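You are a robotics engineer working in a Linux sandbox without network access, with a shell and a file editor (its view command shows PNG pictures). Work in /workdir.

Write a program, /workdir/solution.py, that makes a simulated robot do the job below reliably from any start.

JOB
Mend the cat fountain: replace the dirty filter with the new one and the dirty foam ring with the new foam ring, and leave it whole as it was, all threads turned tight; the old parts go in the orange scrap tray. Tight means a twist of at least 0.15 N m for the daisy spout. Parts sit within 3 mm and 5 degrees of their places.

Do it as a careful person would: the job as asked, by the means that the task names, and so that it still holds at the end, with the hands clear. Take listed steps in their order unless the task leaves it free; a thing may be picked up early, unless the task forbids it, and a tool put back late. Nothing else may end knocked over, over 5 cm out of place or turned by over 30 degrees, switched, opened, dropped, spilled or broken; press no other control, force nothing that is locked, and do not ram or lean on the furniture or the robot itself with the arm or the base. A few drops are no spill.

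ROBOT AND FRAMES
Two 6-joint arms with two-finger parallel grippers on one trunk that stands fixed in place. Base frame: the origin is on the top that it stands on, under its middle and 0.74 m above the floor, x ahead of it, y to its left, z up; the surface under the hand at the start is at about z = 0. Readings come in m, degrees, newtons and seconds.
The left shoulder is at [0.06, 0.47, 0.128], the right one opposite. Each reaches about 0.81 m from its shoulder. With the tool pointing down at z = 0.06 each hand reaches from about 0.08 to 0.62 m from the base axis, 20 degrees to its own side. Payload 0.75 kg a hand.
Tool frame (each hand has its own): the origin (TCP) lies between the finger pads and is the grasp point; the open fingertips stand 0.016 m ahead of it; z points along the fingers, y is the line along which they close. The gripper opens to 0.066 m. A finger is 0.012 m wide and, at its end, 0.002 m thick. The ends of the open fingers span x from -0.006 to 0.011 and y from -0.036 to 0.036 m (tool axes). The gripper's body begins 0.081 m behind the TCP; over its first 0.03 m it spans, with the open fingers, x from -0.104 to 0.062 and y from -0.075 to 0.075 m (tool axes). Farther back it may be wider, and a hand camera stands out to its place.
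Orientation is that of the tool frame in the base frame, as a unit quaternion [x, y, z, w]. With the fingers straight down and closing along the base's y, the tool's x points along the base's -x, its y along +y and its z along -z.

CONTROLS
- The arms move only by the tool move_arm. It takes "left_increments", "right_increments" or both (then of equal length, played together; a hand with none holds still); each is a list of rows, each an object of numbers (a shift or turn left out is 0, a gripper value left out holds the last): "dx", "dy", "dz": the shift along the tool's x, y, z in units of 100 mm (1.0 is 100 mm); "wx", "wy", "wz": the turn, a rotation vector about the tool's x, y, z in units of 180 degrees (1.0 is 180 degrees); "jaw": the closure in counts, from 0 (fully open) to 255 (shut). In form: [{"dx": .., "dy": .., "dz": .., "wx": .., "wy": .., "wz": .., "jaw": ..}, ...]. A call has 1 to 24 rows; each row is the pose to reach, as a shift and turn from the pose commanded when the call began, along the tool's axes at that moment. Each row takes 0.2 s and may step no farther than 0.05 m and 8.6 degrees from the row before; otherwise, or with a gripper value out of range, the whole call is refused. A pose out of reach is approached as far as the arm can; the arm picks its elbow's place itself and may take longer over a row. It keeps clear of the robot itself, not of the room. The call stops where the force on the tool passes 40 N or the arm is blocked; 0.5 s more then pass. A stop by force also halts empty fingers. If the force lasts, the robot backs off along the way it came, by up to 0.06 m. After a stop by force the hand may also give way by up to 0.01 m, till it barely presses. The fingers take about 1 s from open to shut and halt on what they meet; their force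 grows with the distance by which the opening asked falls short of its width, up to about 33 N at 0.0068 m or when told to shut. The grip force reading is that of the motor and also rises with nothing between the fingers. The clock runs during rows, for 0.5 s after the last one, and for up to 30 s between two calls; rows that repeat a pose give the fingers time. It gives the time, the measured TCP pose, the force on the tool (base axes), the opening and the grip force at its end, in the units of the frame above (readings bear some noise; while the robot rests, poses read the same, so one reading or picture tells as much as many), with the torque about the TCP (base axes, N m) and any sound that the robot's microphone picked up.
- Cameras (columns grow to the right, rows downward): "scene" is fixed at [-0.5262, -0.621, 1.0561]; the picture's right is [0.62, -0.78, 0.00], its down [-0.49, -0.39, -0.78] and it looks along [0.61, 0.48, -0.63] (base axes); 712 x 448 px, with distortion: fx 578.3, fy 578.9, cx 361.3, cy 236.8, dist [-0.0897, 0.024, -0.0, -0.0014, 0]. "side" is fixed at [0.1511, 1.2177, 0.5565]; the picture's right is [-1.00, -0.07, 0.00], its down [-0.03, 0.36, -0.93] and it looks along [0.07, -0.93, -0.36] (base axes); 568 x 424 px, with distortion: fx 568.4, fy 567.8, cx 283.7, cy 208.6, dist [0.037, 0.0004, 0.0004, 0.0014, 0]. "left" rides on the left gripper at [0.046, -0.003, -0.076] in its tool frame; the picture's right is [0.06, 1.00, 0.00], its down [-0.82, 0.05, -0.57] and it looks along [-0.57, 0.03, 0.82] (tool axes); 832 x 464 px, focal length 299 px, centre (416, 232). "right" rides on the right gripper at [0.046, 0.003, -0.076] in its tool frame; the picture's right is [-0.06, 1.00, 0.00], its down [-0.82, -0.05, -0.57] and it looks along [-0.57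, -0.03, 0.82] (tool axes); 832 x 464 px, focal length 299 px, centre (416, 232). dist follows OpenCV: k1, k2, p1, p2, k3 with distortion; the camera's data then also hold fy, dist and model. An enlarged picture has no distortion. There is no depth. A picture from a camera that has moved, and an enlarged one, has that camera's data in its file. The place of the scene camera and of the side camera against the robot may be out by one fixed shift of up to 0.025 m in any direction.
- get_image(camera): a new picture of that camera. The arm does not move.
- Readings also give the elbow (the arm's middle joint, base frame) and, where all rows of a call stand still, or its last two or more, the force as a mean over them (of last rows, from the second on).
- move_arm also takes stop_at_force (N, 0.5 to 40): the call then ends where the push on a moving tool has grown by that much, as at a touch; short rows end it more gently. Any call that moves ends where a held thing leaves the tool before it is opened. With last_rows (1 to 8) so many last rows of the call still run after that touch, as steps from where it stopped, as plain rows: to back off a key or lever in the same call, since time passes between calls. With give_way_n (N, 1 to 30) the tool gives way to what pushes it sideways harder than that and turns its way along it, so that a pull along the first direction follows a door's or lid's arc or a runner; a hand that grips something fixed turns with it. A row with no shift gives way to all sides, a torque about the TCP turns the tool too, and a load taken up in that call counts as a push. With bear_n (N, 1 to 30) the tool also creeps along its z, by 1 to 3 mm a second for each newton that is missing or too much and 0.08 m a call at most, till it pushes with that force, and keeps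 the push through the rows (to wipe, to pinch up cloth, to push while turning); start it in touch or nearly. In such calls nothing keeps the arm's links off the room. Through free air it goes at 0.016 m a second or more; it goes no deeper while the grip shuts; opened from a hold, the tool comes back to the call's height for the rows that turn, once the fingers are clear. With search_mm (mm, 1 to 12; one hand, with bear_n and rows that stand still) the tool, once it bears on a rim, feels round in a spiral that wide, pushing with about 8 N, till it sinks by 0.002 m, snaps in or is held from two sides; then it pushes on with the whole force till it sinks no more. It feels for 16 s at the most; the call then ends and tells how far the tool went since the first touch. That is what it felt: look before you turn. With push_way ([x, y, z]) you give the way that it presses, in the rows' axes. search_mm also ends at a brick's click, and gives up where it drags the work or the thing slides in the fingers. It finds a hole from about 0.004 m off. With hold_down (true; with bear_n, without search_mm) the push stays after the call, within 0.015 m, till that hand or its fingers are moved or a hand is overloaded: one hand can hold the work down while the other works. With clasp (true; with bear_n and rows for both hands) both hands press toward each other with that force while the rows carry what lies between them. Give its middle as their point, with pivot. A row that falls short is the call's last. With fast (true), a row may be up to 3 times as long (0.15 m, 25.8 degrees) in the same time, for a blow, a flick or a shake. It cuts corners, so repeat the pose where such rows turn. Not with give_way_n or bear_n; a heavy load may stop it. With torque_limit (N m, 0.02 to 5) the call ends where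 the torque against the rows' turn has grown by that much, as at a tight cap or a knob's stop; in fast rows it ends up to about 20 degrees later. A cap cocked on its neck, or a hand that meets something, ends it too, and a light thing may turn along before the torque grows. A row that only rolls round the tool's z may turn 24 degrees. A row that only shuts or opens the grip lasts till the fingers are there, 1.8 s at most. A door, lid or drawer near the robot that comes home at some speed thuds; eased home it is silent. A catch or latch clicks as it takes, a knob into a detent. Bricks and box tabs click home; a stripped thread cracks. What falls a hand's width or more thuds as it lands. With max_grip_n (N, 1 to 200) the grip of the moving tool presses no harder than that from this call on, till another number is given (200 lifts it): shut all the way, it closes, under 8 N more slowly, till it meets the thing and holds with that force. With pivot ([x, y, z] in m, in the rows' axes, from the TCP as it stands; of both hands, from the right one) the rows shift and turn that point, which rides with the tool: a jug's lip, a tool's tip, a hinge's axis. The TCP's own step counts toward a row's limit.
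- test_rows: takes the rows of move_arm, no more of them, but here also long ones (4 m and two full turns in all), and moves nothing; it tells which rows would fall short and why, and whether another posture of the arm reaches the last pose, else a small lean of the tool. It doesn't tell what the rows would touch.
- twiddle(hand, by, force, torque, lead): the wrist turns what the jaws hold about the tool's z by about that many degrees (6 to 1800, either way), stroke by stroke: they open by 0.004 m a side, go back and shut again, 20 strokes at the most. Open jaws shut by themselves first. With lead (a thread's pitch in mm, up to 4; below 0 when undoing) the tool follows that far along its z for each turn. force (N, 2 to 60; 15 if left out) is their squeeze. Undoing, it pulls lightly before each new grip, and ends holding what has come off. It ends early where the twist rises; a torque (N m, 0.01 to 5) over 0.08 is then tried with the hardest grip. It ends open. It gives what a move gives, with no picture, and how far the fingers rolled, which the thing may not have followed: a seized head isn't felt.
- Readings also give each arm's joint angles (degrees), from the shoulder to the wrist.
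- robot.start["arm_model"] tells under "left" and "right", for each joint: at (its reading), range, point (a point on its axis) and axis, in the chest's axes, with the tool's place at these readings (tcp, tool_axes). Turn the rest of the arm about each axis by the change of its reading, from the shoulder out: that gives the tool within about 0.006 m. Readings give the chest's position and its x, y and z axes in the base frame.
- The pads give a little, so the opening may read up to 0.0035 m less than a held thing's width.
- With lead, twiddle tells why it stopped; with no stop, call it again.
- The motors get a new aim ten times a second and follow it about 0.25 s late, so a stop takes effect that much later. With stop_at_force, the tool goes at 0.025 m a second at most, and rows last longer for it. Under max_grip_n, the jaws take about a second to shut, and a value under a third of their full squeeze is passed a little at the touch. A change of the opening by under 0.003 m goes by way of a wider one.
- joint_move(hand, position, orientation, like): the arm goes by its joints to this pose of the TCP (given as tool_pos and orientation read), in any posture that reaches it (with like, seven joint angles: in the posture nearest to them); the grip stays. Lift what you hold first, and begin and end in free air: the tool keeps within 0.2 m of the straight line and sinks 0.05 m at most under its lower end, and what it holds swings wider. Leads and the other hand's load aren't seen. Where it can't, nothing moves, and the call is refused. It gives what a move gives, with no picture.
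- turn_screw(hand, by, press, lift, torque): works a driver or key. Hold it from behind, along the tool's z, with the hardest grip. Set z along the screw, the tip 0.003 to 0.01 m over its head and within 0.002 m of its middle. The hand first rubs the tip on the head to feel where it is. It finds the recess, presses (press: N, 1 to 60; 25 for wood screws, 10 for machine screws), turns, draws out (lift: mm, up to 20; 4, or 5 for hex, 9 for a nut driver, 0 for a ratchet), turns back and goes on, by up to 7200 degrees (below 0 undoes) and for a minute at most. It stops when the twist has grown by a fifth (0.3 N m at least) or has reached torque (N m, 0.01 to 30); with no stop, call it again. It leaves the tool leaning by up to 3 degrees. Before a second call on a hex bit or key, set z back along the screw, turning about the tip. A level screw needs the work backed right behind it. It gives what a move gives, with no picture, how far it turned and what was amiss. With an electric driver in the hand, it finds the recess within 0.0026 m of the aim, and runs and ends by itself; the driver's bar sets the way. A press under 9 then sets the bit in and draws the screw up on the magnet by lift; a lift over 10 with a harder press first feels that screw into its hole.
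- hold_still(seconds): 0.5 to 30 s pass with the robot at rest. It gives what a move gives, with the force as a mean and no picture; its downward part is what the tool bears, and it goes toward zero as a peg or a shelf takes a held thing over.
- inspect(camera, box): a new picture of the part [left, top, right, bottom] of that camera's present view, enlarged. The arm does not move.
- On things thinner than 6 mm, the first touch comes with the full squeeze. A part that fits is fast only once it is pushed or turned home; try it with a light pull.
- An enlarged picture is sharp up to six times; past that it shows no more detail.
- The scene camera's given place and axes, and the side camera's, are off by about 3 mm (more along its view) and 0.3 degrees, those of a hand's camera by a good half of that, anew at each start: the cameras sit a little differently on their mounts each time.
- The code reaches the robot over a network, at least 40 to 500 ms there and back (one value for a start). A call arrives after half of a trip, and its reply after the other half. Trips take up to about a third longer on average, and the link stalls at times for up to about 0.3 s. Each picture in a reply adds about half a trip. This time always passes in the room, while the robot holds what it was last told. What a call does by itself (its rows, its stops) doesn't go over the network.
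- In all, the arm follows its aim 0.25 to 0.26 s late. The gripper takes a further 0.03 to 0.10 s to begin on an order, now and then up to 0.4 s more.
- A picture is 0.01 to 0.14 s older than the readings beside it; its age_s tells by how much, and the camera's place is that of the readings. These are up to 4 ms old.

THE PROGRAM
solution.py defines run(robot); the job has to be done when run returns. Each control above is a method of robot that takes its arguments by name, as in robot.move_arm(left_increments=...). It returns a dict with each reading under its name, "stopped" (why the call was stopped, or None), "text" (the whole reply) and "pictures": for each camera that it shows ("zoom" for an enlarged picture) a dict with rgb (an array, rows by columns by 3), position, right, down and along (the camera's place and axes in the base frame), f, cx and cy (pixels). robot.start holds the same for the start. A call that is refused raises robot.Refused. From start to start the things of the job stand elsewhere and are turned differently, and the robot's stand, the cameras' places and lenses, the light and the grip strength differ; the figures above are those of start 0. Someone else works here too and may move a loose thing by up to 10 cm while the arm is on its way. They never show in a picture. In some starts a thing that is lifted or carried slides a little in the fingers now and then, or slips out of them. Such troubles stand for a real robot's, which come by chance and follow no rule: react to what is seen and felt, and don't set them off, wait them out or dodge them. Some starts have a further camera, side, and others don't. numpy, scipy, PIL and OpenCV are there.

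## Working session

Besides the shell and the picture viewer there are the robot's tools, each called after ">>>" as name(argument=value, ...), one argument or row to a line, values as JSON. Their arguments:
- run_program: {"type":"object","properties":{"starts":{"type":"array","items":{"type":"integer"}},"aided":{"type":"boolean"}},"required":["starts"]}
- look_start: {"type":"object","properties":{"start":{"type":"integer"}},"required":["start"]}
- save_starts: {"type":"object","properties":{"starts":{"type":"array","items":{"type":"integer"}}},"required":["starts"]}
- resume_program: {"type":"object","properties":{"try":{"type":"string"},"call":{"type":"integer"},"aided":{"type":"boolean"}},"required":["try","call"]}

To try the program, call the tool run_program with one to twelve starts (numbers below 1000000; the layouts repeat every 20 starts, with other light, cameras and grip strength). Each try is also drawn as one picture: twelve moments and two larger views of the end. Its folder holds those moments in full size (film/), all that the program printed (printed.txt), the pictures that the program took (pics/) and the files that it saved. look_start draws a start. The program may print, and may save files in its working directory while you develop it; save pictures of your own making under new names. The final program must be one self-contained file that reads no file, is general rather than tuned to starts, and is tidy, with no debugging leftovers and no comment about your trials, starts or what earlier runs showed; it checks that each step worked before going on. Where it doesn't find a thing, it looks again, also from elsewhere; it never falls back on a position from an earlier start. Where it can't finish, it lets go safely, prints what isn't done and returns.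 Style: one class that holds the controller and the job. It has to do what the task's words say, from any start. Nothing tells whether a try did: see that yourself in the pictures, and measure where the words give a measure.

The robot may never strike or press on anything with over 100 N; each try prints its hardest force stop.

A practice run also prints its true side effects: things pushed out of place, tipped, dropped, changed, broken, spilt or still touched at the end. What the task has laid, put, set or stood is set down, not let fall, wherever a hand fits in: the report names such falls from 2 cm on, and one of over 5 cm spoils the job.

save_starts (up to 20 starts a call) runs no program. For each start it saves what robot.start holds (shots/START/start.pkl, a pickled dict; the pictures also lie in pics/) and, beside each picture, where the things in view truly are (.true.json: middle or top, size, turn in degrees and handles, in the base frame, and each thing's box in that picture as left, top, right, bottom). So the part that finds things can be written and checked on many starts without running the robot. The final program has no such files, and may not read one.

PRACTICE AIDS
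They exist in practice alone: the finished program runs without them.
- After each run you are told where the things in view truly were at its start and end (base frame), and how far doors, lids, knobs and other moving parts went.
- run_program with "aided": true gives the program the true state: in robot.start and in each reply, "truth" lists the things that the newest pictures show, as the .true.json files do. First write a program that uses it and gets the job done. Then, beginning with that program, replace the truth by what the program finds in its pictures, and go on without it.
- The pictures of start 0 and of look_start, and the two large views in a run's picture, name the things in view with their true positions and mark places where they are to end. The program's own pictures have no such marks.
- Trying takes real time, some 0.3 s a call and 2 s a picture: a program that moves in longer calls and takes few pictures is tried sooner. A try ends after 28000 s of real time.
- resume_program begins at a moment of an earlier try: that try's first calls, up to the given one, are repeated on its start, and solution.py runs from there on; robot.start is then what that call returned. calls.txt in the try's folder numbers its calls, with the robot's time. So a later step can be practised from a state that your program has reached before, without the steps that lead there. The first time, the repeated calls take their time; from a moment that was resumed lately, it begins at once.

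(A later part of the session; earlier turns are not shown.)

```bash
cd /workdir/dev; wc -l k_*.py; cat ov.sh lg.sh mkx.sh mkfinal.sh; ./ov.sh 030 | cut -c1-260
```

```text
   214 k_cal.py
   178 k_cal_v1.py
   210 k_cal_v2.py
     4 k_end.py
    90 k_head.py
   495 k_job.py
   468 k_job_v1.py
   273 k_kin.py
   205 k_kin_old.py
   202 k_kin_v2.py
   274 k_map.py
   270 k_map_v1.py
   234 k_see.py
  3117 total
#!/bin/bash
# overview of a batch: troubles only
for d in /workdir/runs/$1_start*; do echo "== $(basename $d) $(grep '^@ STEP' $d/dbg.txt | tail -1 | cut -c1-80) $(grep -c . $d/calls.txt)"; grep -E '^@ (TROUBLE|DONE)' $d/dbg.txt | cut -c1-${2:-150}; done
#!/bin/bash
# compact view of a debug log
cat /workdir/runs/$1*/dbg.txt | grep -v hold_still | sed -e "s/move_arm {'\(.\)[a-z]*_increments': /mv \1/" -e "s/'centre': //" -e "s/'foot_top_z': //" | cut -c1-${2:-160}
#!/bin/bash
# build an experiment: core parts + debugging wrapper + script
cd /workdir/dev
cat k_head.py k_kin.py k_cal.py $(ls k_see.py k_map.py k_job.py 2>/dev/null) > core.py
{ cat core.py; echo; echo "import sys; sys.path.insert(0,'/workdir/dev'); import dbg; from dbg import log; Dbg=dbg.make(FountainJob)"; cat $1; } > ../solution.py
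#!/bin/bash
cd /workdir/dev; cat k_head.py k_kin.py k_cal.py k_see.py k_map.py k_job.py k_end.py > ../solution.py
== 030_start120 @ STEP 12 put on the daisy spout #627 t=932 cpu=78 02:50 734
@ DONE 1123.8 83.982566184
== 030_start122 @ STEP 12 put on the daisy spout #884 t=1125 cpu=81 02:54 999
@ TROUBLE in slip_on #743 Trouble('the cage does not go on')
@ DONE 1318.6 87.12164588
== 030_start128 @ STEP 8 put on the new foam ring #412 t=713 cpu=62 02:46 715
@ TROUBLE in pick #451 Trouble('the new foam ring is no longer under the hand')
@ TROUBLE in pick #487 Trouble('the left hand met something (stopped in row 3 (left hand): the held thing left the tool; the commanded pose is now the
@ TROUBLE in pick #550 Trouble('the left hand met something (stopped in row 7 (left hand): the held thing left the tool; the commanded pose is now the
@ TROUBLE in pick #635 Trouble('the new foam ring is no longer under the hand')
@ TROUBLE in pick #670 Trouble('the fingers missed the new foam ring')
@ TROUBLE in pick #715 Trouble('the fingers missed the new foam ring')
== 030_start129 @ STEP 12 put on the daisy spout #715 t=1218 cpu=77 02:54 1060
@ TROUBLE in approach #462 Trouble('the fingers cannot get round the new foam ring')
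@ TROUBLE in slip_on #796 Trouble('the daisy spout does not go on')
@ TROUBLE in slip_on #907 Trouble('the daisy spout does not go on')
@ DONE 1791.6 95.148094899
== 030_start133 @ STEP 12 put on the daisy spout #668 t=866 cpu=68 02:49 778
@ DONE 1042.0 73.851510247
== 030_start134 @ STEP 12 put on the daisy spout #720 t=978 cpu=75 02:51 828
@ DONE 1153.0 80.273891942
== 030_start135 @ STEP 12 put on the daisy spout #736 t=1076 cpu=81 02:52 848
@ TROUBLE in approach #437 Trouble('the dirty foam ring is no longer under the hand')
@ DONE 1272.7 86.961133667
== 030_start136 @ STEP 8 put on the new foam ring #493 t=695 cpu=62 02:48 774
@ TROUBLE in pick #526 Trouble('the new foam ring is no longer under the hand')
@ TROUBLE in pick #563 Trouble('the new foam ring is no longer under the hand')
@ TROUBLE in pick #635 Trouble('the new foam ring is no longer under the hand')
@ TROUBLE in pick #714 Trouble("the new foam ring does not come off the bowl's wall")
@ TROUBLE in pick #745 Trouble("the new foam ring does not come off the bowl's wall")
@ TROUBLE in pick #774 Trouble("the new foam ring does not come off the bowl's wall")
== 030_start137 @ STEP 1 take off the daisy spout #76 t=138 cpu=30 02:36 679
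@ TROUBLE in unscrew #220 Trouble('the spout does not come off')
@ TROUBLE in unscrew #362 Trouble('the fingers missed the daisy spout')
@ TROUBLE in search #442 Trouble('the daisy spout is nowhere to be seen')
@ TROUBLE in search #521 Trouble('the daisy spout is nowhere to be seen')
@ TROUBLE in search #600 Trouble('the daisy spout is nowhere to be seen')
@ TROUBLE in search #679 Trouble('the daisy spout is nowhere to be seen')
== 030_start148 @ STEP 12 put on the daisy spout #830 t=1388 cpu=93 02:57 953
@ TROUBLE in pick #454 Trouble('the left hand met something (stopped in row 7 (left hand): the held thing left the tool; the commanded pose is now the
@ TROUBLE in pick #492 Trouble('the left hand met something (stopped in row 7 (left hand): the held thing left the tool; the commanded pose is now the
@ TROUBLE in pick #527 Trouble('the left hand met something (stopped in row 9 (left hand): the held thing left the tool; the commanded pose is now the
@ TROUBLE in pick #574 Trouble('the left hand met something (stopped in row 2 (left hand): the held thing left the tool; the commanded pose is now the
@ DONE 1615.2 99.593969042
== 030_start155 @ STEP 12 put on the daisy spout #711 t=1060 cpu=74 02:52 835
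@ DONE 1279.8 80.052754667
== 030_start157 @ STEP 7 clear the bowl #490 t=743 cpu=62 02:47 624
@ TROUBLE in pick #516 Trouble('the fingers missed the new filter')
@ TROUBLE in approach #545 Trouble('the fingers cannot get round the new filter')
@ TROUBLE in approach #565 Trouble('the fingers cannot get round the new filter')
@ TROUBLE in approach #583 Trouble('the fingers cannot get round the new filter')
@ TROUBLE in approach #605 Trouble('the fingers cannot get round the new filter')
@ TROUBLE in approach #624 Trouble('the fingers cannot get round the new filter')
```

```bash
cd /workdir/dev; cat k_head.py k_kin.py k_cal.py
```

```text
"""Mend the cat fountain: change its filter and foam ring and close it up again."""
from types import SimpleNamespace

import cv2
import numpy as np
from scipy.ndimage import distance_transform_edt, map_coordinates
from scipy.optimize import least_squares
from scipy.spatial.transform import Rotation

HANDS = ("left", "right")
JOINTS = [0, 1, 3, 4, 5, 6]
UP = np.array([0.0, 0.0, 1.0])
DEG = np.pi / 180

# Half the play that friction leaves in each joint, from the shoulder out.
PLAY = np.array([0.14, 0.85, 0.4, 0.13, 0.3, 0.15]) * DEG
# The fingers' widest opening, their tips' and their pads' lead on the tool's origin, and the push that tells of a touch.
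OPEN, TIP, PAD, TOUCH = 0.066, 0.016, 0.01, 5.0

# The ring of dashes on the dish, and the views of it that calibrate an arm: side, back, height, pitch, roll.
DASH_STEP, DASH_R, DASH_Z, DASH_AREA = 15 * DEG, 0.0803, 0.0098, 58e-6
CALIBRATION_VIEWS = [(0, 0.09, 0.24, 0, 0), (-35, 0.11, 0.21, -8, 8), (-70, 0.05, 0.2, 5, -8), (-20, 0.02, 0.2, 14, 0),
                     (10, 0.16, 0.19, -14, -8), (35, 0.1, 0.25, 0, 8), (70, 0.06, 0.19, 0, 8), (40, 0.02, 0.21, 14, -8),
                     (0, 0.07, 0.18, 0, 0)]

THREAD_START, THREAD_LEAD, WRIST_END, TWIST = 0.092, 0.003, 165 * DEG, 0.25
TRIES = 6
# Where a part is tried on the riser, one after another, as shifts along the tool's x and y.
FEELING = np.array([(0, 0), (0, 0), (-1.3, 0), (1.3, 0), (0, 0), (0, 1.3), (0, -1.3), (-1.2, 1.2), (0, 0), (1.2, -1.2), (-1.2, -1.2),
                    (1.2, 1.2), (-2.6, 0), (2.6, 0), (0, 2.6), (0, -2.6), (-2, 2), (2, -2), (-2, -2), (2, 2)]) / 1000
TRAY_HALF, TRAY_RIM, TRAY_FLOOR = np.array([0.085, 0.06]), 0.025, 0.004
# The map of the room round the robot: its lowest corner, its cell and its count of cells.
MAP_CORNER, MAP_CELL, MAP_SHAPE = np.array([-0.15, -0.8, 0.0]), np.array([0.01, 0.01, 0.02]), (91, 161, 17)

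BOWL, DISH, CAGE, SPOUT = "bowl", "drinking dish", "cage", "daisy spout"
OLD_FILTER, OLD_FOAM, NEW_FILTER, NEW_FOAM = "dirty filter", "dirty foam ring", "new filter", "new foam ring"
RINGS = (OLD_FILTER, OLD_FOAM, NEW_FILTER, NEW_FOAM)

# The parts are round. In mm from a part's foot: its profile (radius, height; anticlockwise), the circles on it that
# show as edges from all sides (the fine ones from close by), and the ring (two radii, height) where its colour is read.
FILTER = dict(profile=[(8.6, 0), (26.9, 0), (28, 1.1), (28, 12.9), (26.9, 14), (8.6, 14), (7.8, 13.2), (7.8, 0.8)],
              marks=[(7.8, 13.2)], face=(11, 25, 14), entry=0.094, seat=0.048, grip=0.019, width=0.056, force=15)
FOAM = dict(profile=[(8.6, 0), (24.2, 0), (26, 1.8), (26, 16.2), (24.2, 18), (8.6, 18), (7.8, 17.2), (7.8, 0.8)],
            marks=[(7.8, 17.2), (24.2, 18)], fine=[(24.2, 18)], face=(11, 22, 18), entry=0.094, seat=0.030, grip=0.021,
            width=0.052, force=15)
PARTS = {
    BOWL: dict(profile=[(0, 0), (85, 0), (93, 10), (95, 30), (95, 68), (94.3, 69.8), (93, 71.4), (91.3, 71.4), (90.5, 69.6),
                        (88, 16), (80, 8), (31, 8), (31, 30), (7, 30), (7, 80), (6, 80), (6, 92.7), (4.7, 94), (0, 94)],
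               marks=[], face=(91.5, 93, 71.4), zone=(80, 99, 60), colour=None),
    DISH: dict(profile=[(10.5, 0), (88, 0), (96.3, 8), (96.3, 18), (92, 18), (88, 10), (19, 10), (19, 40), (10.5, 40)],
               marks=[], face=(30, 70, 10), entry=0.094, seat=0.064, grip=0.038, width=0.038, force=33, colour=(0, 0)),
    CAGE: dict(profile=[(29.5, 0), (32, 0), (32, 28), (31.2, 29.2), (14, 30), (14, 42.8), (13, 44), (8.4, 44), (7.6, 43.2),
                        (7.6, 27.5)],
               marks=[(7.6, 43.2), (31.2, 29.2)], face=(18, 29, 29.5), entry=0.094, seat=0.035, grip=0.049, width=0.028, force=25,
               colour=(-0.05, 0.06)),
    SPOUT: dict(profile=[(6, 0), (9, 0), (9, 40), (28, 47), (28, 54), (10.6, 52.8), (10.8, 54.8), (9.4, 57.4), (2.9, 59.4),
                         (2.9, 30), (6, 30)],
                marks=[(2.9, 59.4), (10.6, 52.8)], face=(4.5, 9, 58.3), zone=(0, 12, 53.3), entry=0.104, seat=0.082, grip=0.054,
                width=0.053, force=33, colour=(0.2, -1.3)),
    OLD_FILTER: dict(FILTER, colour=(0.0, -0.2)),
    NEW_FILTER: dict(FILTER, colour=(0, 0)),
    OLD_FOAM: dict(FOAM, colour=(0.14, -0.35)),
    NEW_FOAM: dict(FOAM, colour=(-0.8, 0.43)),
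}

# A finger's sections in tool axes: z, least x, greatest x, thickness.
FINGER = np.array([(0.016, -0.004, 0.009, 0.002), (0.0, -0.009, 0.013, 0.008), (-0.025, -0.017, 0.02, 0.017),
                   (-0.05, -0.027, 0.028, 0.027), (-0.075, -0.027, 0.028, 0.04)])
# Rail, camera and bracket as boxes in tool axes.
HAND_BOXES = [((-0.025, -0.076, -0.11), (0.025, 0.076, -0.076)), ((0.02, -0.022, -0.11), (0.063, 0.022, -0.068)),
              ((-0.105, -0.04, -0.15), (-0.02, 0.04, -0.1))]


class Trouble(Exception):
    """A step did not work."""


class FountainJob:
    def __init__(self, robot):
        self.robot = robot
        self.state = robot.start
        self.arms = {hand: self.new_arm(hand) for hand in HANDS}
        self.parts = {name: self.new_part(**facts) for name, facts in PARTS.items()}
        self.poses = {}
        self.stack = [OLD_FOAM, OLD_FILTER, CAGE, DISH, SPOUT]
        self.main = self.tray = self.room = None
        self.spots = {}
        self.misses = dict.fromkeys(PARTS, 0)
        self.eased = {name: [] for name in RINGS}

    # ---------------------------------------------------------------- kinematics

    @staticmethod
    def turn(vector):
        return cv2.Rodrigues(np.asarray(vector, float))[0]

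    @staticmethod
    def turn_of(matrix):
        return Rotation.from_matrix(matrix).as_rotvec()

    @staticmethod
    def heading(angle):
        return np.array([np.cos(angle), np.sin(angle)])

    @staticmethod
    def angle_of(vector):
        return np.arctan2(vector[1], vector[0])

    @staticmethod
    def wrap(angle):
        return (angle + np.pi) % (2 * np.pi) - np.pi

    def downward(self, yaw, pitch=0.0, roll=0.0):
        """Tool axes with the fingers down and the camera facing yaw; pitch > 0 makes it look more steeply down."""
        return self.turn(UP * yaw) @ np.diag([-1.0, 1.0, -1.0]) @ self.turn([0, pitch, 0]) @ self.turn([roll, 0, 0])

    @staticmethod
    def compose(pose, inner):
        return pose[0] + pose[1] @ inner[0], pose[1] @ inner[1]

    @staticmethod
    def inverse(pose):
        return -pose[1].T @ pose[0], pose[1].T

    def aligned(self, axes, direction):
        """These axes, leaned the shortest way so that their z points along direction."""
        hinge = np.cross(axes[:, 2], direction)
        sine = np.linalg.norm(hinge)
        return self.turn(hinge * np.arctan2(sine, axes[:, 2] @ direction) / max(sine, 1e-9)) @ axes

    @staticmethod
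    def lean_of(pose):
        return np.arccos(min(1.0, abs(pose[1][2, 2])))

    def new_arm(self, hand):
        model, picture = self.state["arm_model"][hand], self.state["pictures"][hand]
        chest = np.array(self.state["chest position"])
        at, axes = np.array(model["at"])[JOINTS] * DEG, np.array(model["axis"])[JOINTS]
        tcp, points = np.array(model["tcp"]) + chest, np.array(model["point"])[JOINTS] + chest
        tool = Rotation.from_matrix(np.array(model["tool_axes"]).T).as_matrix()
        points[5], axes[5] = tcp, tool[:, 2] * np.sign(axes[5] @ tool[:, 2])
        return SimpleNamespace(
            at=at, limits=np.array(model["range"])[JOINTS] * DEG, axes=axes / np.linalg.norm(axes, axis=1)[:, None],
            points=points, shoulder=points[1, :2], tcp=tcp, tool=tool, clockwise=np.sign(axes[5] @ tool[:, 2]),
            mount=(tool.T @ (picture["position"] - tcp), self.picture_axes(picture) @ tool),
            offsets=np.zeros(6), mount_error=np.zeros(6), balance=np.ones(3, np.float32),
            command=at, bias=np.zeros(6), play=PLAY, drags=[7.0] * 3, holds=None, in_hand=None, parked=False)

    def chain(self, hand, q):
        """Tool place and axes, and each joint's axis and a point on it, at joint angles q."""
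        arm = self.arms[hand]
        rotation, shift = np.eye(3), np.zeros(3)
        axes, points = np.empty((6, 3)), np.empty((6, 3))
        for i in range(6):
            axes[i], points[i] = rotation @ arm.axes[i], rotation @ arm.points[i] + shift
            rotation = rotation @ self.turn(arm.axes[i] * (q[i] - arm.at[i]))
            shift = points[i] - rotation @ arm.points[i]
        return rotation @ arm.tcp + shift, rotation @ arm.tool, axes, points

    def solve(self, hand, place, tool, q=None):
        """Joint angles that give this tool pose, or None."""
        arm = self.arms[hand]
        if q is None:
            q = np.array([self.angle_of(place[:2] - arm.shoulder) * arm.axes[0, 2], 0, 90 * DEG, 0, 90 * DEG, 0])
            _, have, axes, _ = self.chain(hand, q)
            q[5] = np.arctan2(np.cross(have[:, 1], tool[:, 1]) @ axes[5], have[:, 1] @ tool[:, 1])
        for _ in range(30):
            at, have, axes, points = self.chain(hand, q)
            miss = np.r_[place - at, cv2.Rodrigues(tool @ have.T)[0].ravel()]
            if np.abs(miss).max() < 2e-5:
                return q
            jacobian = np.vstack([np.cross(axes, at - points).T, axes.T])
            step = np.linalg.solve(jacobian.T @ jacobian + 1e-7 * np.eye(6), jacobian.T @ miss)
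            q = q + step * min(1.0, 0.5 / np.abs(step).max())
        return None

    def joints_for(self, hand, place, tool, near=None, spare=2 * DEG):
        """Motor angles that truly put the tool there, or None where it is out of reach."""
        arm = self.arms[hand]
        q = self.solve(hand, np.asarray(place, float), tool, None if near is None else near + arm.offsets)
        if q is None:
            return None
        q = q - arm.offsets
        inside = (q > arm.limits[:, 0] + spare).all() and (q < arm.limits[:, 1] - spare).all()
        return q if inside and q[2] > 10 * DEG + spare and abs(q[3]) < 80 * DEG else None

    def joints(self, hand):
        """Motor angles now; the pose reading gives them more finely than their own readings."""
        rough = np.array(self.state[hand + "_joint angles"])[JOINTS] * DEG
        tool = Rotation.from_quat(self.state[hand + "_orientation"]).as_matrix()
        fine = self.solve(hand, np.array(self.state[hand + "_tool_pos"]), tool, rough)
        return fine if fine is not None and np.abs(fine - rough).max() < DEG else rough

    def pose(self, hand):
        """Where the tool truly is."""
        return self.chain(hand, self.joints(hand) + self.arms[hand].offsets)[:2]

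    def yaw(self, hand):
        return self.angle_of(self.pose(hand)[1][:, 1]) - np.pi / 2

    def wrist(self, hand):
        """The wrist's angle, clockwise from above; 0 is the middle of its range."""
        return self.joints(hand)[5] * self.arms[hand].clockwise

    def bearing(self, hand, place):
        return self.angle_of(np.asarray(place)[:2] - self.arms[hand].shoulder)

    def by_nearness(self, place):
        return sorted(HANDS, key=lambda hand: np.linalg.norm(place[:2] - self.arms[hand].shoulder))

    def gap(self, hand):
        return self.state[hand + "_finger_gap"]

    # ---------------------------------------------------------------- motion

    def call(self, control, **arguments):
        try:
            reply = getattr(self.robot, control)(**arguments)
        except self.robot.Refused as refusal:
            raise Trouble(f"the robot refused a call ({refusal})") from None
        if "left_tool_pos" in reply:
            self.state = reply
        return reply

    def send(self, hand, commands, **options):
        """Play these motor commands as rows. Gives the reason for a stop, if any."""
        arm = self.arms[hand]
        steps, last = [], arm.command
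        for command in commands:
            (a, a_axes), (b, b_axes) = self.chain(hand, last)[:2], self.chain(hand, command)[:2]
            turn = self.turn_of(a_axes.T @ b_axes)
            rolls_only = np.linalg.norm(b - a) < 1e-5 and np.linalg.norm(turn[:2]) < 1e-4
            count = 1 + int(max(np.linalg.norm(b - a) / 0.047, np.linalg.norm(turn) / ((23 if rolls_only else 8.2) * DEG)))
            steps += list(np.linspace(last, command, count + 1)[1:])
            last = command
        while steps:
            count = int(np.argmax(np.abs(np.array(steps[:24]) - arm.command)[:, [0, 5]].sum(1) > 170 * DEG)) or len(steps[:24])
            place, tool = self.chain(hand, arm.command)[:2]
            rows = []
            for command in steps[:count]:
                to, axes = self.chain(hand, command)[:2]
                values = np.r_[tool.T @ (to - place) * 10, self.turn_of(tool.T @ axes) / np.pi].round(7)
                rows.append(dict(zip(("dx", "dy", "dz", "wx", "wy", "wz"), values.tolist())))
            stopped = self.call("move_arm", **{hand + "_increments": rows}, **options)["stopped"]
            if stopped:
                arm.command = self.joints(hand)
                return stopped
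            arm.command, steps = steps[count - 1], steps[count:]
        return None

    def drive(self, hand, path, fade=0):
        """Drive the motors along a path, each led by its play. With fade they end in a dying sway,
        which leaves them at rest in the middle of the play."""
        arm = self.arms[hand]
        ways = np.clip(np.diff([self.joints(hand), *path], axis=0) / (0.02 * DEG), -1, 1)
        sways = np.r_[np.linspace(2.4, 0.6, fade) * (-1.0) ** np.arange(fade), 0] if fade else []
        stopped = self.send(hand, [q + arm.bias + way * arm.play for q, way in zip(path, ways)]
                            + [path[-1] + arm.bias + sway * PLAY for sway in sways])
        if stopped:
            raise Trouble(f"the {hand} hand met something ({stopped})")

    def goal(self, hand, place, tool):
        q = self.joints_for(hand, place, tool, spare=0)
        if q is None:
            raise Trouble(f"a pose is out of the {hand} arm's reach")
        return q

    @staticmethod
    def shares(steps, eased=True):
        """How far along a path each of its rows lies."""
        count = int(np.ceil(max(steps, 1)))
        pace = np.r_[0.4, np.ones(count - 1), 0.45, 0.15] if eased and count > 2 else np.ones(count)
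        return np.cumsum(pace) / pace.sum()

    def line(self, hand, place, tool, step, eased=True):
        """Motor angles along a straight line to the pose; where that leaves the arm's reach, those of a sweep."""
        q, (start, start_tool) = self.joints(hand), self.pose(hand)
        spin = (self.goal(hand, place, tool)[5] - q[5]) * self.arms[hand].clockwise
        rest = self.turn_of((start_tool @ self.turn(UP * spin)).T @ tool)
        angle, path = abs(spin + rest[2]) + np.linalg.norm(rest[:2]), []
        for s in self.shares(max(np.linalg.norm(place - start) / step, angle / (6.5 * DEG)), eased):
            q = self.joints_for(hand, start + s * (place - start), start_tool @ self.turn(UP * spin * s) @ self.turn(rest * s), q, -DEG)
            if q is None:
< truncated lines 284-324 >
... down, trims = place[2] < self.pose(hand)[0][2], [(arm.bias, arm.play)] * 2
        for part in np.array_split(path, int(np.ceil(len(path) * min(pace / stride, 1)))) + [path[-1:]] * 2:
            way, height = np.clip((part[-1] - self.joints(hand)) / (0.1 * DEG), -1, 1), self.pose(hand)[0][2]
            if (height - place[2]) * (1 if down else -1) < 0.0012:
                break
            self.drive(hand, part)
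            miss, push = part[-1] - self.joints(hand), self.state[hand + "_ft_force"][2]
            lag = self.pose(hand)[0][2] - self.chain(hand, part[-1] + arm.offsets)[0][2]
            if down and push > np.percentile(arm.drags[-25:], 75) + TOUCH and lag > 0.001:
                arm.bias, arm.play = trims[-2]
                self.bear(hand)
                return False
            if height - self.pose(hand)[0][2] > 0.7 * stride:
                arm.drags.append(push)
            trims.append((arm.bias, arm.play))
            arm.play = np.clip(arm.play + 0.4 * miss * way, 0.5 * PLAY, 1.6 * PLAY)
            arm.bias = arm.bias + 0.4 * miss
        return True

    def sinking(self, hand):
        """The motors' turn for each metre that the tool goes straight down."""
        place, _, axes, points = self.chain(hand, self.joints(hand) + self.arms[hand].offsets)
        return np.linalg.solve(np.vstack([np.cross(axes, place - points).T, axes.T]), np.r_[-UP, 0, 0, 0])

    def bear(self, hand, depth=0.0):
        """Let the arm rest where it is, or make it bear down as if to go this much deeper."""
        arm, sinking = self.arms[hand], self.sinking(hand)
        push = sinking * depth + arm.play * np.clip(sinking, -1, 1) * (depth > 0)
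        self.send(hand, [np.r_[(self.joints(hand) + arm.bias + push)[:5], arm.command[5]]])

    def roll(self, hand, angle, lead=0.0, step=20 * DEG, **options):
        """Turn the wrist, clockwise from above, sinking by lead for each full turn. Gives the reason for a stop, if any."""
        arm = self.arms[hand]
        turn = (np.eye(6)[5] * arm.clockwise + self.sinking(hand) * lead / (2 * np.pi)) * angle
        return self.send(hand, np.linspace(arm.command, arm.command + turn, int(np.ceil(abs(angle) / step)) + 1)[1:], **options)

    def set_fingers(self, hand, opening, force=200):
        jaw = int(round(255 * np.clip(1 - opening / OPEN, 0, 1)))
        self.call("move_arm", **{hand + "_increments": [{"jaw": jaw}] * 2}, max_grip_n=force)

    # ---------------------------------------------------------------- cameras

    @staticmethod
    def picture_axes(picture):
        return Rotation.from_matrix(np.array([picture["right"], picture["down"], picture["along"]])).as_matrix()

    def camera_pose(self, hand, q, offsets, mount_error):
        place, tool = self.chain(hand, q + offsets)[:2]
        seat, axes = self.arms[hand].mount
        return place + tool @ (seat + mount_error[:3]), axes @ self.turn(mount_error[3:]) @ tool.T

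    def snapshot(self, hand):
        """A picture from the hand's camera, with the camera's true pose."""
        picture = self.call("get_image", camera=hand)["pictures"][hand]
        seat, axes = self.arms[hand].mount
        tool = self.picture_axes(picture).T @ axes
        q = self.solve(hand, picture["position"] - tool @ seat, tool, self.joints(hand))
        return self.place_view(SimpleNamespace(
            hand=hand, q=self.joints(hand) if q is None else q, rgb=picture["rgb"], f=picture["f"],
            centre=np.array([picture["cx"], picture["cy"]]) - 0.5, gap=self.gap(hand)))

    def look(self, hand):
        """A view from the hand at rest, ready to be measured in."""
        arm = self.arms[hand]
        self.call("hold_still", seconds=0.5)
        view = self.prepare(self.snapshot(hand))
        if arm.holds:
            self.poses[arm.holds] = self.compose((view.tcp, view.tool), arm.in_hand)
        return view

    def place_view(self, view):
        arm = self.arms[view.hand]
        view.place, view.axes = self.camera_pose(view.hand, view.q, arm.offsets, arm.mount_error)
        view.tcp, view.tool = self.chain(view.hand, view.q + arm.offsets)[:2]
        return view

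    @staticmethod
    def project(view, points):
        local = (points - view.place) @ view.axes.T
        return local[..., :2] / np.maximum(local[..., 2:], 1e-3) * view.f + view.centre

    @staticmethod
    def on_level(view, pixels, z):
        """Where the rays through these pixels meet the level z (far away for those that never do)."""
        pixels = np.asarray(pixels, float)
        rays = np.concatenate([(pixels - view.centre) / view.f, np.ones(pixels.shape[:-1] + (1,))], -1) @ view.axes
        return view.place + rays * (z - view.place[2]) / np.minimum(rays[..., 2:], -1e-3)

    # ---------------------------------------------------------------- calibration on the dish's ring of dashes

    @staticmethod
    def dark_spots(rgb):
        """Middles and areas of the small dark spots that lie wholly on white."""
        grey = cv2.cvtColor(rgb, cv2.COLOR_RGB2GRAY).astype(np.float32)
        ground = cv2.morphologyEx(grey, cv2.MORPH_CLOSE, np.ones((29, 29)))
        count, labels, stats, _ = cv2.connectedComponentsWithStats(((grey < 0.6 * ground) & (ground > 90)).astype(np.uint8))
        darkest = rgb.min(2)
        spots = []
        for i in range(1, count):
            x, y, w, h, area = stats[i]
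            if not 5 < area < 1200 or min(x, y) < 4 or x + w + 4 > grey.shape[1] or y + h + 4 > grey.shape[0]:
                continue
            box = np.s_[y - 4:y + h + 4, x - 4:x + w + 4]
            near, mid, far = (cv2.dilate((labels[box] == i).astype(np.uint8), np.ones((n, n))) > 0 for n in (3, 4, 6))
            white = np.median(grey[box][far & ~near])
            weight = np.clip(white - grey[box], 0, None) * near
            if np.percentile(darkest[box][far & ~mid], 5) < 0.62 * white or not weight.any():
                continue
            rows, columns = np.mgrid[box]
            spots.append([(weight * columns).sum() / weight.sum(), (weight * rows).sum() / weight.sum(), area])
        return np.array(spots).reshape(-1, 3)

    def dash_points(self, foot, angles):
        return foot + np.c_[DASH_R * self.heading(angles).T, np.full(len(angles), DASH_Z)]

    def find_dashes(self, view, foot):
        """The dish in a view, by its dashes, if it is about level with this foot; it is sought there first. Else None."""
        spots, level = self.dark_spots(view.rgb), foot[2]
        points, right, down = (self.on_level(view, spots[:, :2] + step, level + DASH_Z) for step in ((0, 0), (1, 0), (0, 1)))
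        sizes = spots[:, 2] * np.abs(np.cross(right - points, down - points)[:, 2]) / DASH_AREA
        likely = (np.linalg.norm(points - view.place, axis=1) < 0.75) & (sizes > 0.35) & (sizes < 1.8)
        pixels, points, sizes = spots[likely, :2], points[likely, :2], sizes[likely]
        on_ring = np.abs(np.linalg.norm(points - foot[:2], axis=1) - DASH_R) < 0.011
        matches = [self.match_dashes(view, pixels, on_ring & (np.abs(sizes - 1) < leeway), foot, 5) for leeway in (0.3, 0.15, 0.8)]
        if len(points) >= 9 and max(len(match.pixels) if match else 0 for match in matches) < max(9, 0.8 * on_ring.sum()):
            centres = (points[:, None] + DASH_R * self.heading(np.arange(48) * np.pi / 24).T).reshape(-1, 2)
            radii = np.linalg.norm(points - centres[:, None], axis=2)
            votes = np.maximum(0, 1 - np.abs(radii - DASH_R) / 0.012).sum(1) - 0.5 * (radii < DASH_R - 0.025).sum(1)
            for _ in range(4):
                best = votes.argmax()
                matches.append(self.match_dashes(view, pixels, np.abs(radii[best] - DASH_R) < 0.02, np.r_[centres[best], level], 9))
                if matches[-1]:
                    break
                votes[np.linalg.norm(centres - centres[best], axis=1) < 0.01] = -np.inf
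        return max(filter(None, matches), key=lambda match: len(match.pixels), default=None)

    def match_dashes(self, view, spots, chosen, foot, fewest):
        """Number the chosen spots by freeing the camera's pose until they lie evenly on the ring; then take in the rest."""
        pixels, tolerance = spots[chosen], 0.35 + 0.03 / (view.place[2] - foot[2])
        if len(pixels) < fewest:
            return None

        def shifted(x):
            return SimpleNamespace(place=view.place + x[:3], axes=view.axes @ self.turn([x[3], x[4], 0]), f=view.f, centre=view.centre)

        def spokes(x):
            return (self.on_level(shifted(x), pixels, foot[2] + DASH_Z) - foot)[:, :2]

        def misses(x, angles):
            return self.project(shifted(x), self.dash_points(foot, x[5] + angles)) - pixels

        x = least_squares(lambda y: np.r_[(np.linalg.norm(spokes(y), axis=1) - DASH_R) / 0.0005, y[2] / 0.01, y[3:] / (4 * DEG)],
                          np.zeros(5), loss="soft_l1", x_scale=0.01, max_nfev=30).x
        x = np.r_[x, np.angle(np.exp(2j * np.pi * self.angle_of(spokes(x).T) / DASH_STEP).sum()) / (2 * np.pi) * DASH_STEP]
        for stage in range(4):
            angles = np.round((self.angle_of(spokes(x).T) - x[5]) / DASH_STEP) * DASH_STEP
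            if stage > 1:
                if np.mean(np.abs(misses(x, angles)).max(1) < tolerance) < 0.6:
                    return None
                pixels = spots
                angles = np.round((self.angle_of(spokes(x).T) - x[5]) / DASH_STEP) * DASH_STEP
                near = np.abs(misses(x, angles)).max(1) < 5 * tolerance
                pixels, angles = spots[near], angles[near]
            x = least_squares(lambda y: np.r_[misses(y, angles).ravel(), y[3:5]], x, loss="cauchy", f_scale=0.5, x_scale=0.01,
                              max_nfev=20).x
        good = np.abs(misses(x, angles)).max(1) < tolerance
        if good.sum() < fewest or abs(x[2]) > 0.05 or np.abs(x[3:5]).max() > 12 * DEG:
            return None
        axes = view.axes.T @ shifted(x).axes
        middle = self.on_level(view, self.project(shifted(x), foot + UP * DASH_Z), foot[2] + DASH_Z)[:2]
        return SimpleNamespace(view=view, pixels=pixels[good], angles=x[5] + angles[good], middle=middle,
                               pose=(view.place + axes @ (foot - shifted(x).place), axes))

    def fit_arm(self, hand, sightings):
        """Set the joint offsets and the camera mount that explain all sightings.
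        Gives the misfit and the dish's place and turn as this arm sees them."""
        arm, seat = self.arms[hand], self.parts[DISH].seat
        spread = np.r_[np.full(6, 2.5 * DEG), np.full(3, 0.002), np.full(3, 0.25 * DEG)]
        phase = sightings[0].angles[0]
        spokes = [seen.angles - seen.angles[0] + np.round((seen.angles[0] - phase) / DASH_STEP) * DASH_STEP for seen in sightings]

        def misfit(x):
            out = [x[:12] / spread]
            for seen, angles in zip(sightings, spokes):
                place, axes = self.camera_pose(hand, seen.view.q, x[:6], x[6:12])
                view = SimpleNamespace(place=place, axes=axes, f=seen.view.f, centre=seen.view.centre)
                error = self.project(view, self.dash_points(np.r_[x[12:14], seat], x[14] + angles)) - seen.pixels
                out += [(error - error.mean(0)).ravel() / 0.15, error.mean(0) / 0.25]
            return np.concatenate(out)

        fit = least_squares(misfit, np.r_[arm.offsets, arm.mount_error, sightings[-1].middle, phase], x_scale=0.01, method="lm")
        arm.offsets, arm.mount_error = fit.x[:6], fit.x[6:12]
        return np.sqrt(np.mean(fit.fun ** 2)), fit.x[12:]

    def viewpoint(self, hand, target, side, back, z, pitch=0.0, roll=0.0):
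        """A tool pose, back from target and turned by side from the arm's own line; None if it is not safe to take."""
        yaw = self.bearing(hand, target) + side
        place, tool = np.r_[target[:2] - back * self.heading(yaw), z], self.downward(yaw, pitch, roll)
        if np.linalg.norm(place[:2]) < 0.19 or np.linalg.norm(place[:2] - self.arms[hand].shoulder) < 0.15 or place[0] < 0.02:
            return None
        return None if self.joints_for(hand, place, tool, spare=5 * DEG) is None else (place, tool)

    def calibrate(self, hand, centre, views):
        """Look at the dish from many sides and fit the arm's errors to what is seen.
        Gives the dish's place and turn, or None."""
        sightings, misfit, dish = [], np.inf, None
        for side, back, z, pitch, roll in CALIBRATION_VIEWS:
            poses = (self.viewpoint(hand, centre, way * side * share * DEG, back + more, z - 0.02 * (share < 1 and z > 0.2),
                                    (pitch * share - 120 * max(more - 0.06, 0)) * DEG, roll * DEG)
                     for way in (1, -1) for more in np.arange(0, 0.28, 0.03) for share in (1, 0.7, 0.45) if share > 0.9 - 6 * more)
            pose = next(filter(None, poses), None)
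            if pose is None:
                continue
            self.swing(hand, *pose, step=0.03)
            self.call("hold_still", seconds=0.5)
            views.append(self.snapshot(hand))
            seen = self.find_dashes(views[-1], np.r_[centre, self.parts[DISH].seat])
            if seen and len(seen.pixels) > 8:
                sightings.append(seen)
                misfit, dish = self.fit_arm(hand, sightings)
                centre = dish[:2]
        if len(sightings) < 4 or misfit > 2.5:
            self.arms[hand].offsets, self.arms[hand].mount_error = np.zeros(6), np.zeros(6)
            return None
        self.balance_on_dish(hand, sightings)
        return dish

    def balance_on_dish(self, hand, sightings):
        """Take the camera's colour cast from the white dish."""
        colours = []
        for seen in sightings:
            dashes = seen.pixels
            colours.append(self.sample(seen.view.rgb.astype(np.float32), dashes + 0.18 * (dashes.mean(0) - dashes)))
        colours = np.vstack(colours)
        white = np.median(colours[colours.sum(1) <= np.median(colours.sum(1))], 0)
        self.arms[hand].balance = (white[1] / white).astype(np.float32)

    def reconcile(self, dishes):
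        """Neither arm can see its own first joint's error. Turn both until they agree on the dish; gives its place."""
        def seen(hand, turn):
            shoulder = self.arms[hand].shoulder
            return np.r_[shoulder + self.turn(UP * turn)[:2, :2] @ (dishes[hand][:2] - shoulder), dishes[hand][2] + turn]

        def misfit(turns):
            apart = seen("left", turns[0]) - seen("right", turns[1])
            apart[2] = (apart[2] + DASH_STEP / 2) % DASH_STEP - DASH_STEP / 2
            return np.r_[apart / [0.001, 0.001, 0.2 * DEG], turns / (1.5 * DEG)]

        fit = least_squares(misfit, np.zeros(2))
        turns = fit.x if fit.cost < 60 else np.zeros(2)
        for hand, turn in zip(HANDS, turns):
            self.arms[hand].offsets[0] += turn * self.arms[hand].axes[0, 2]
        return np.mean([seen(hand, turn)[:2] for hand, turn in zip(HANDS, turns)], 0)
```

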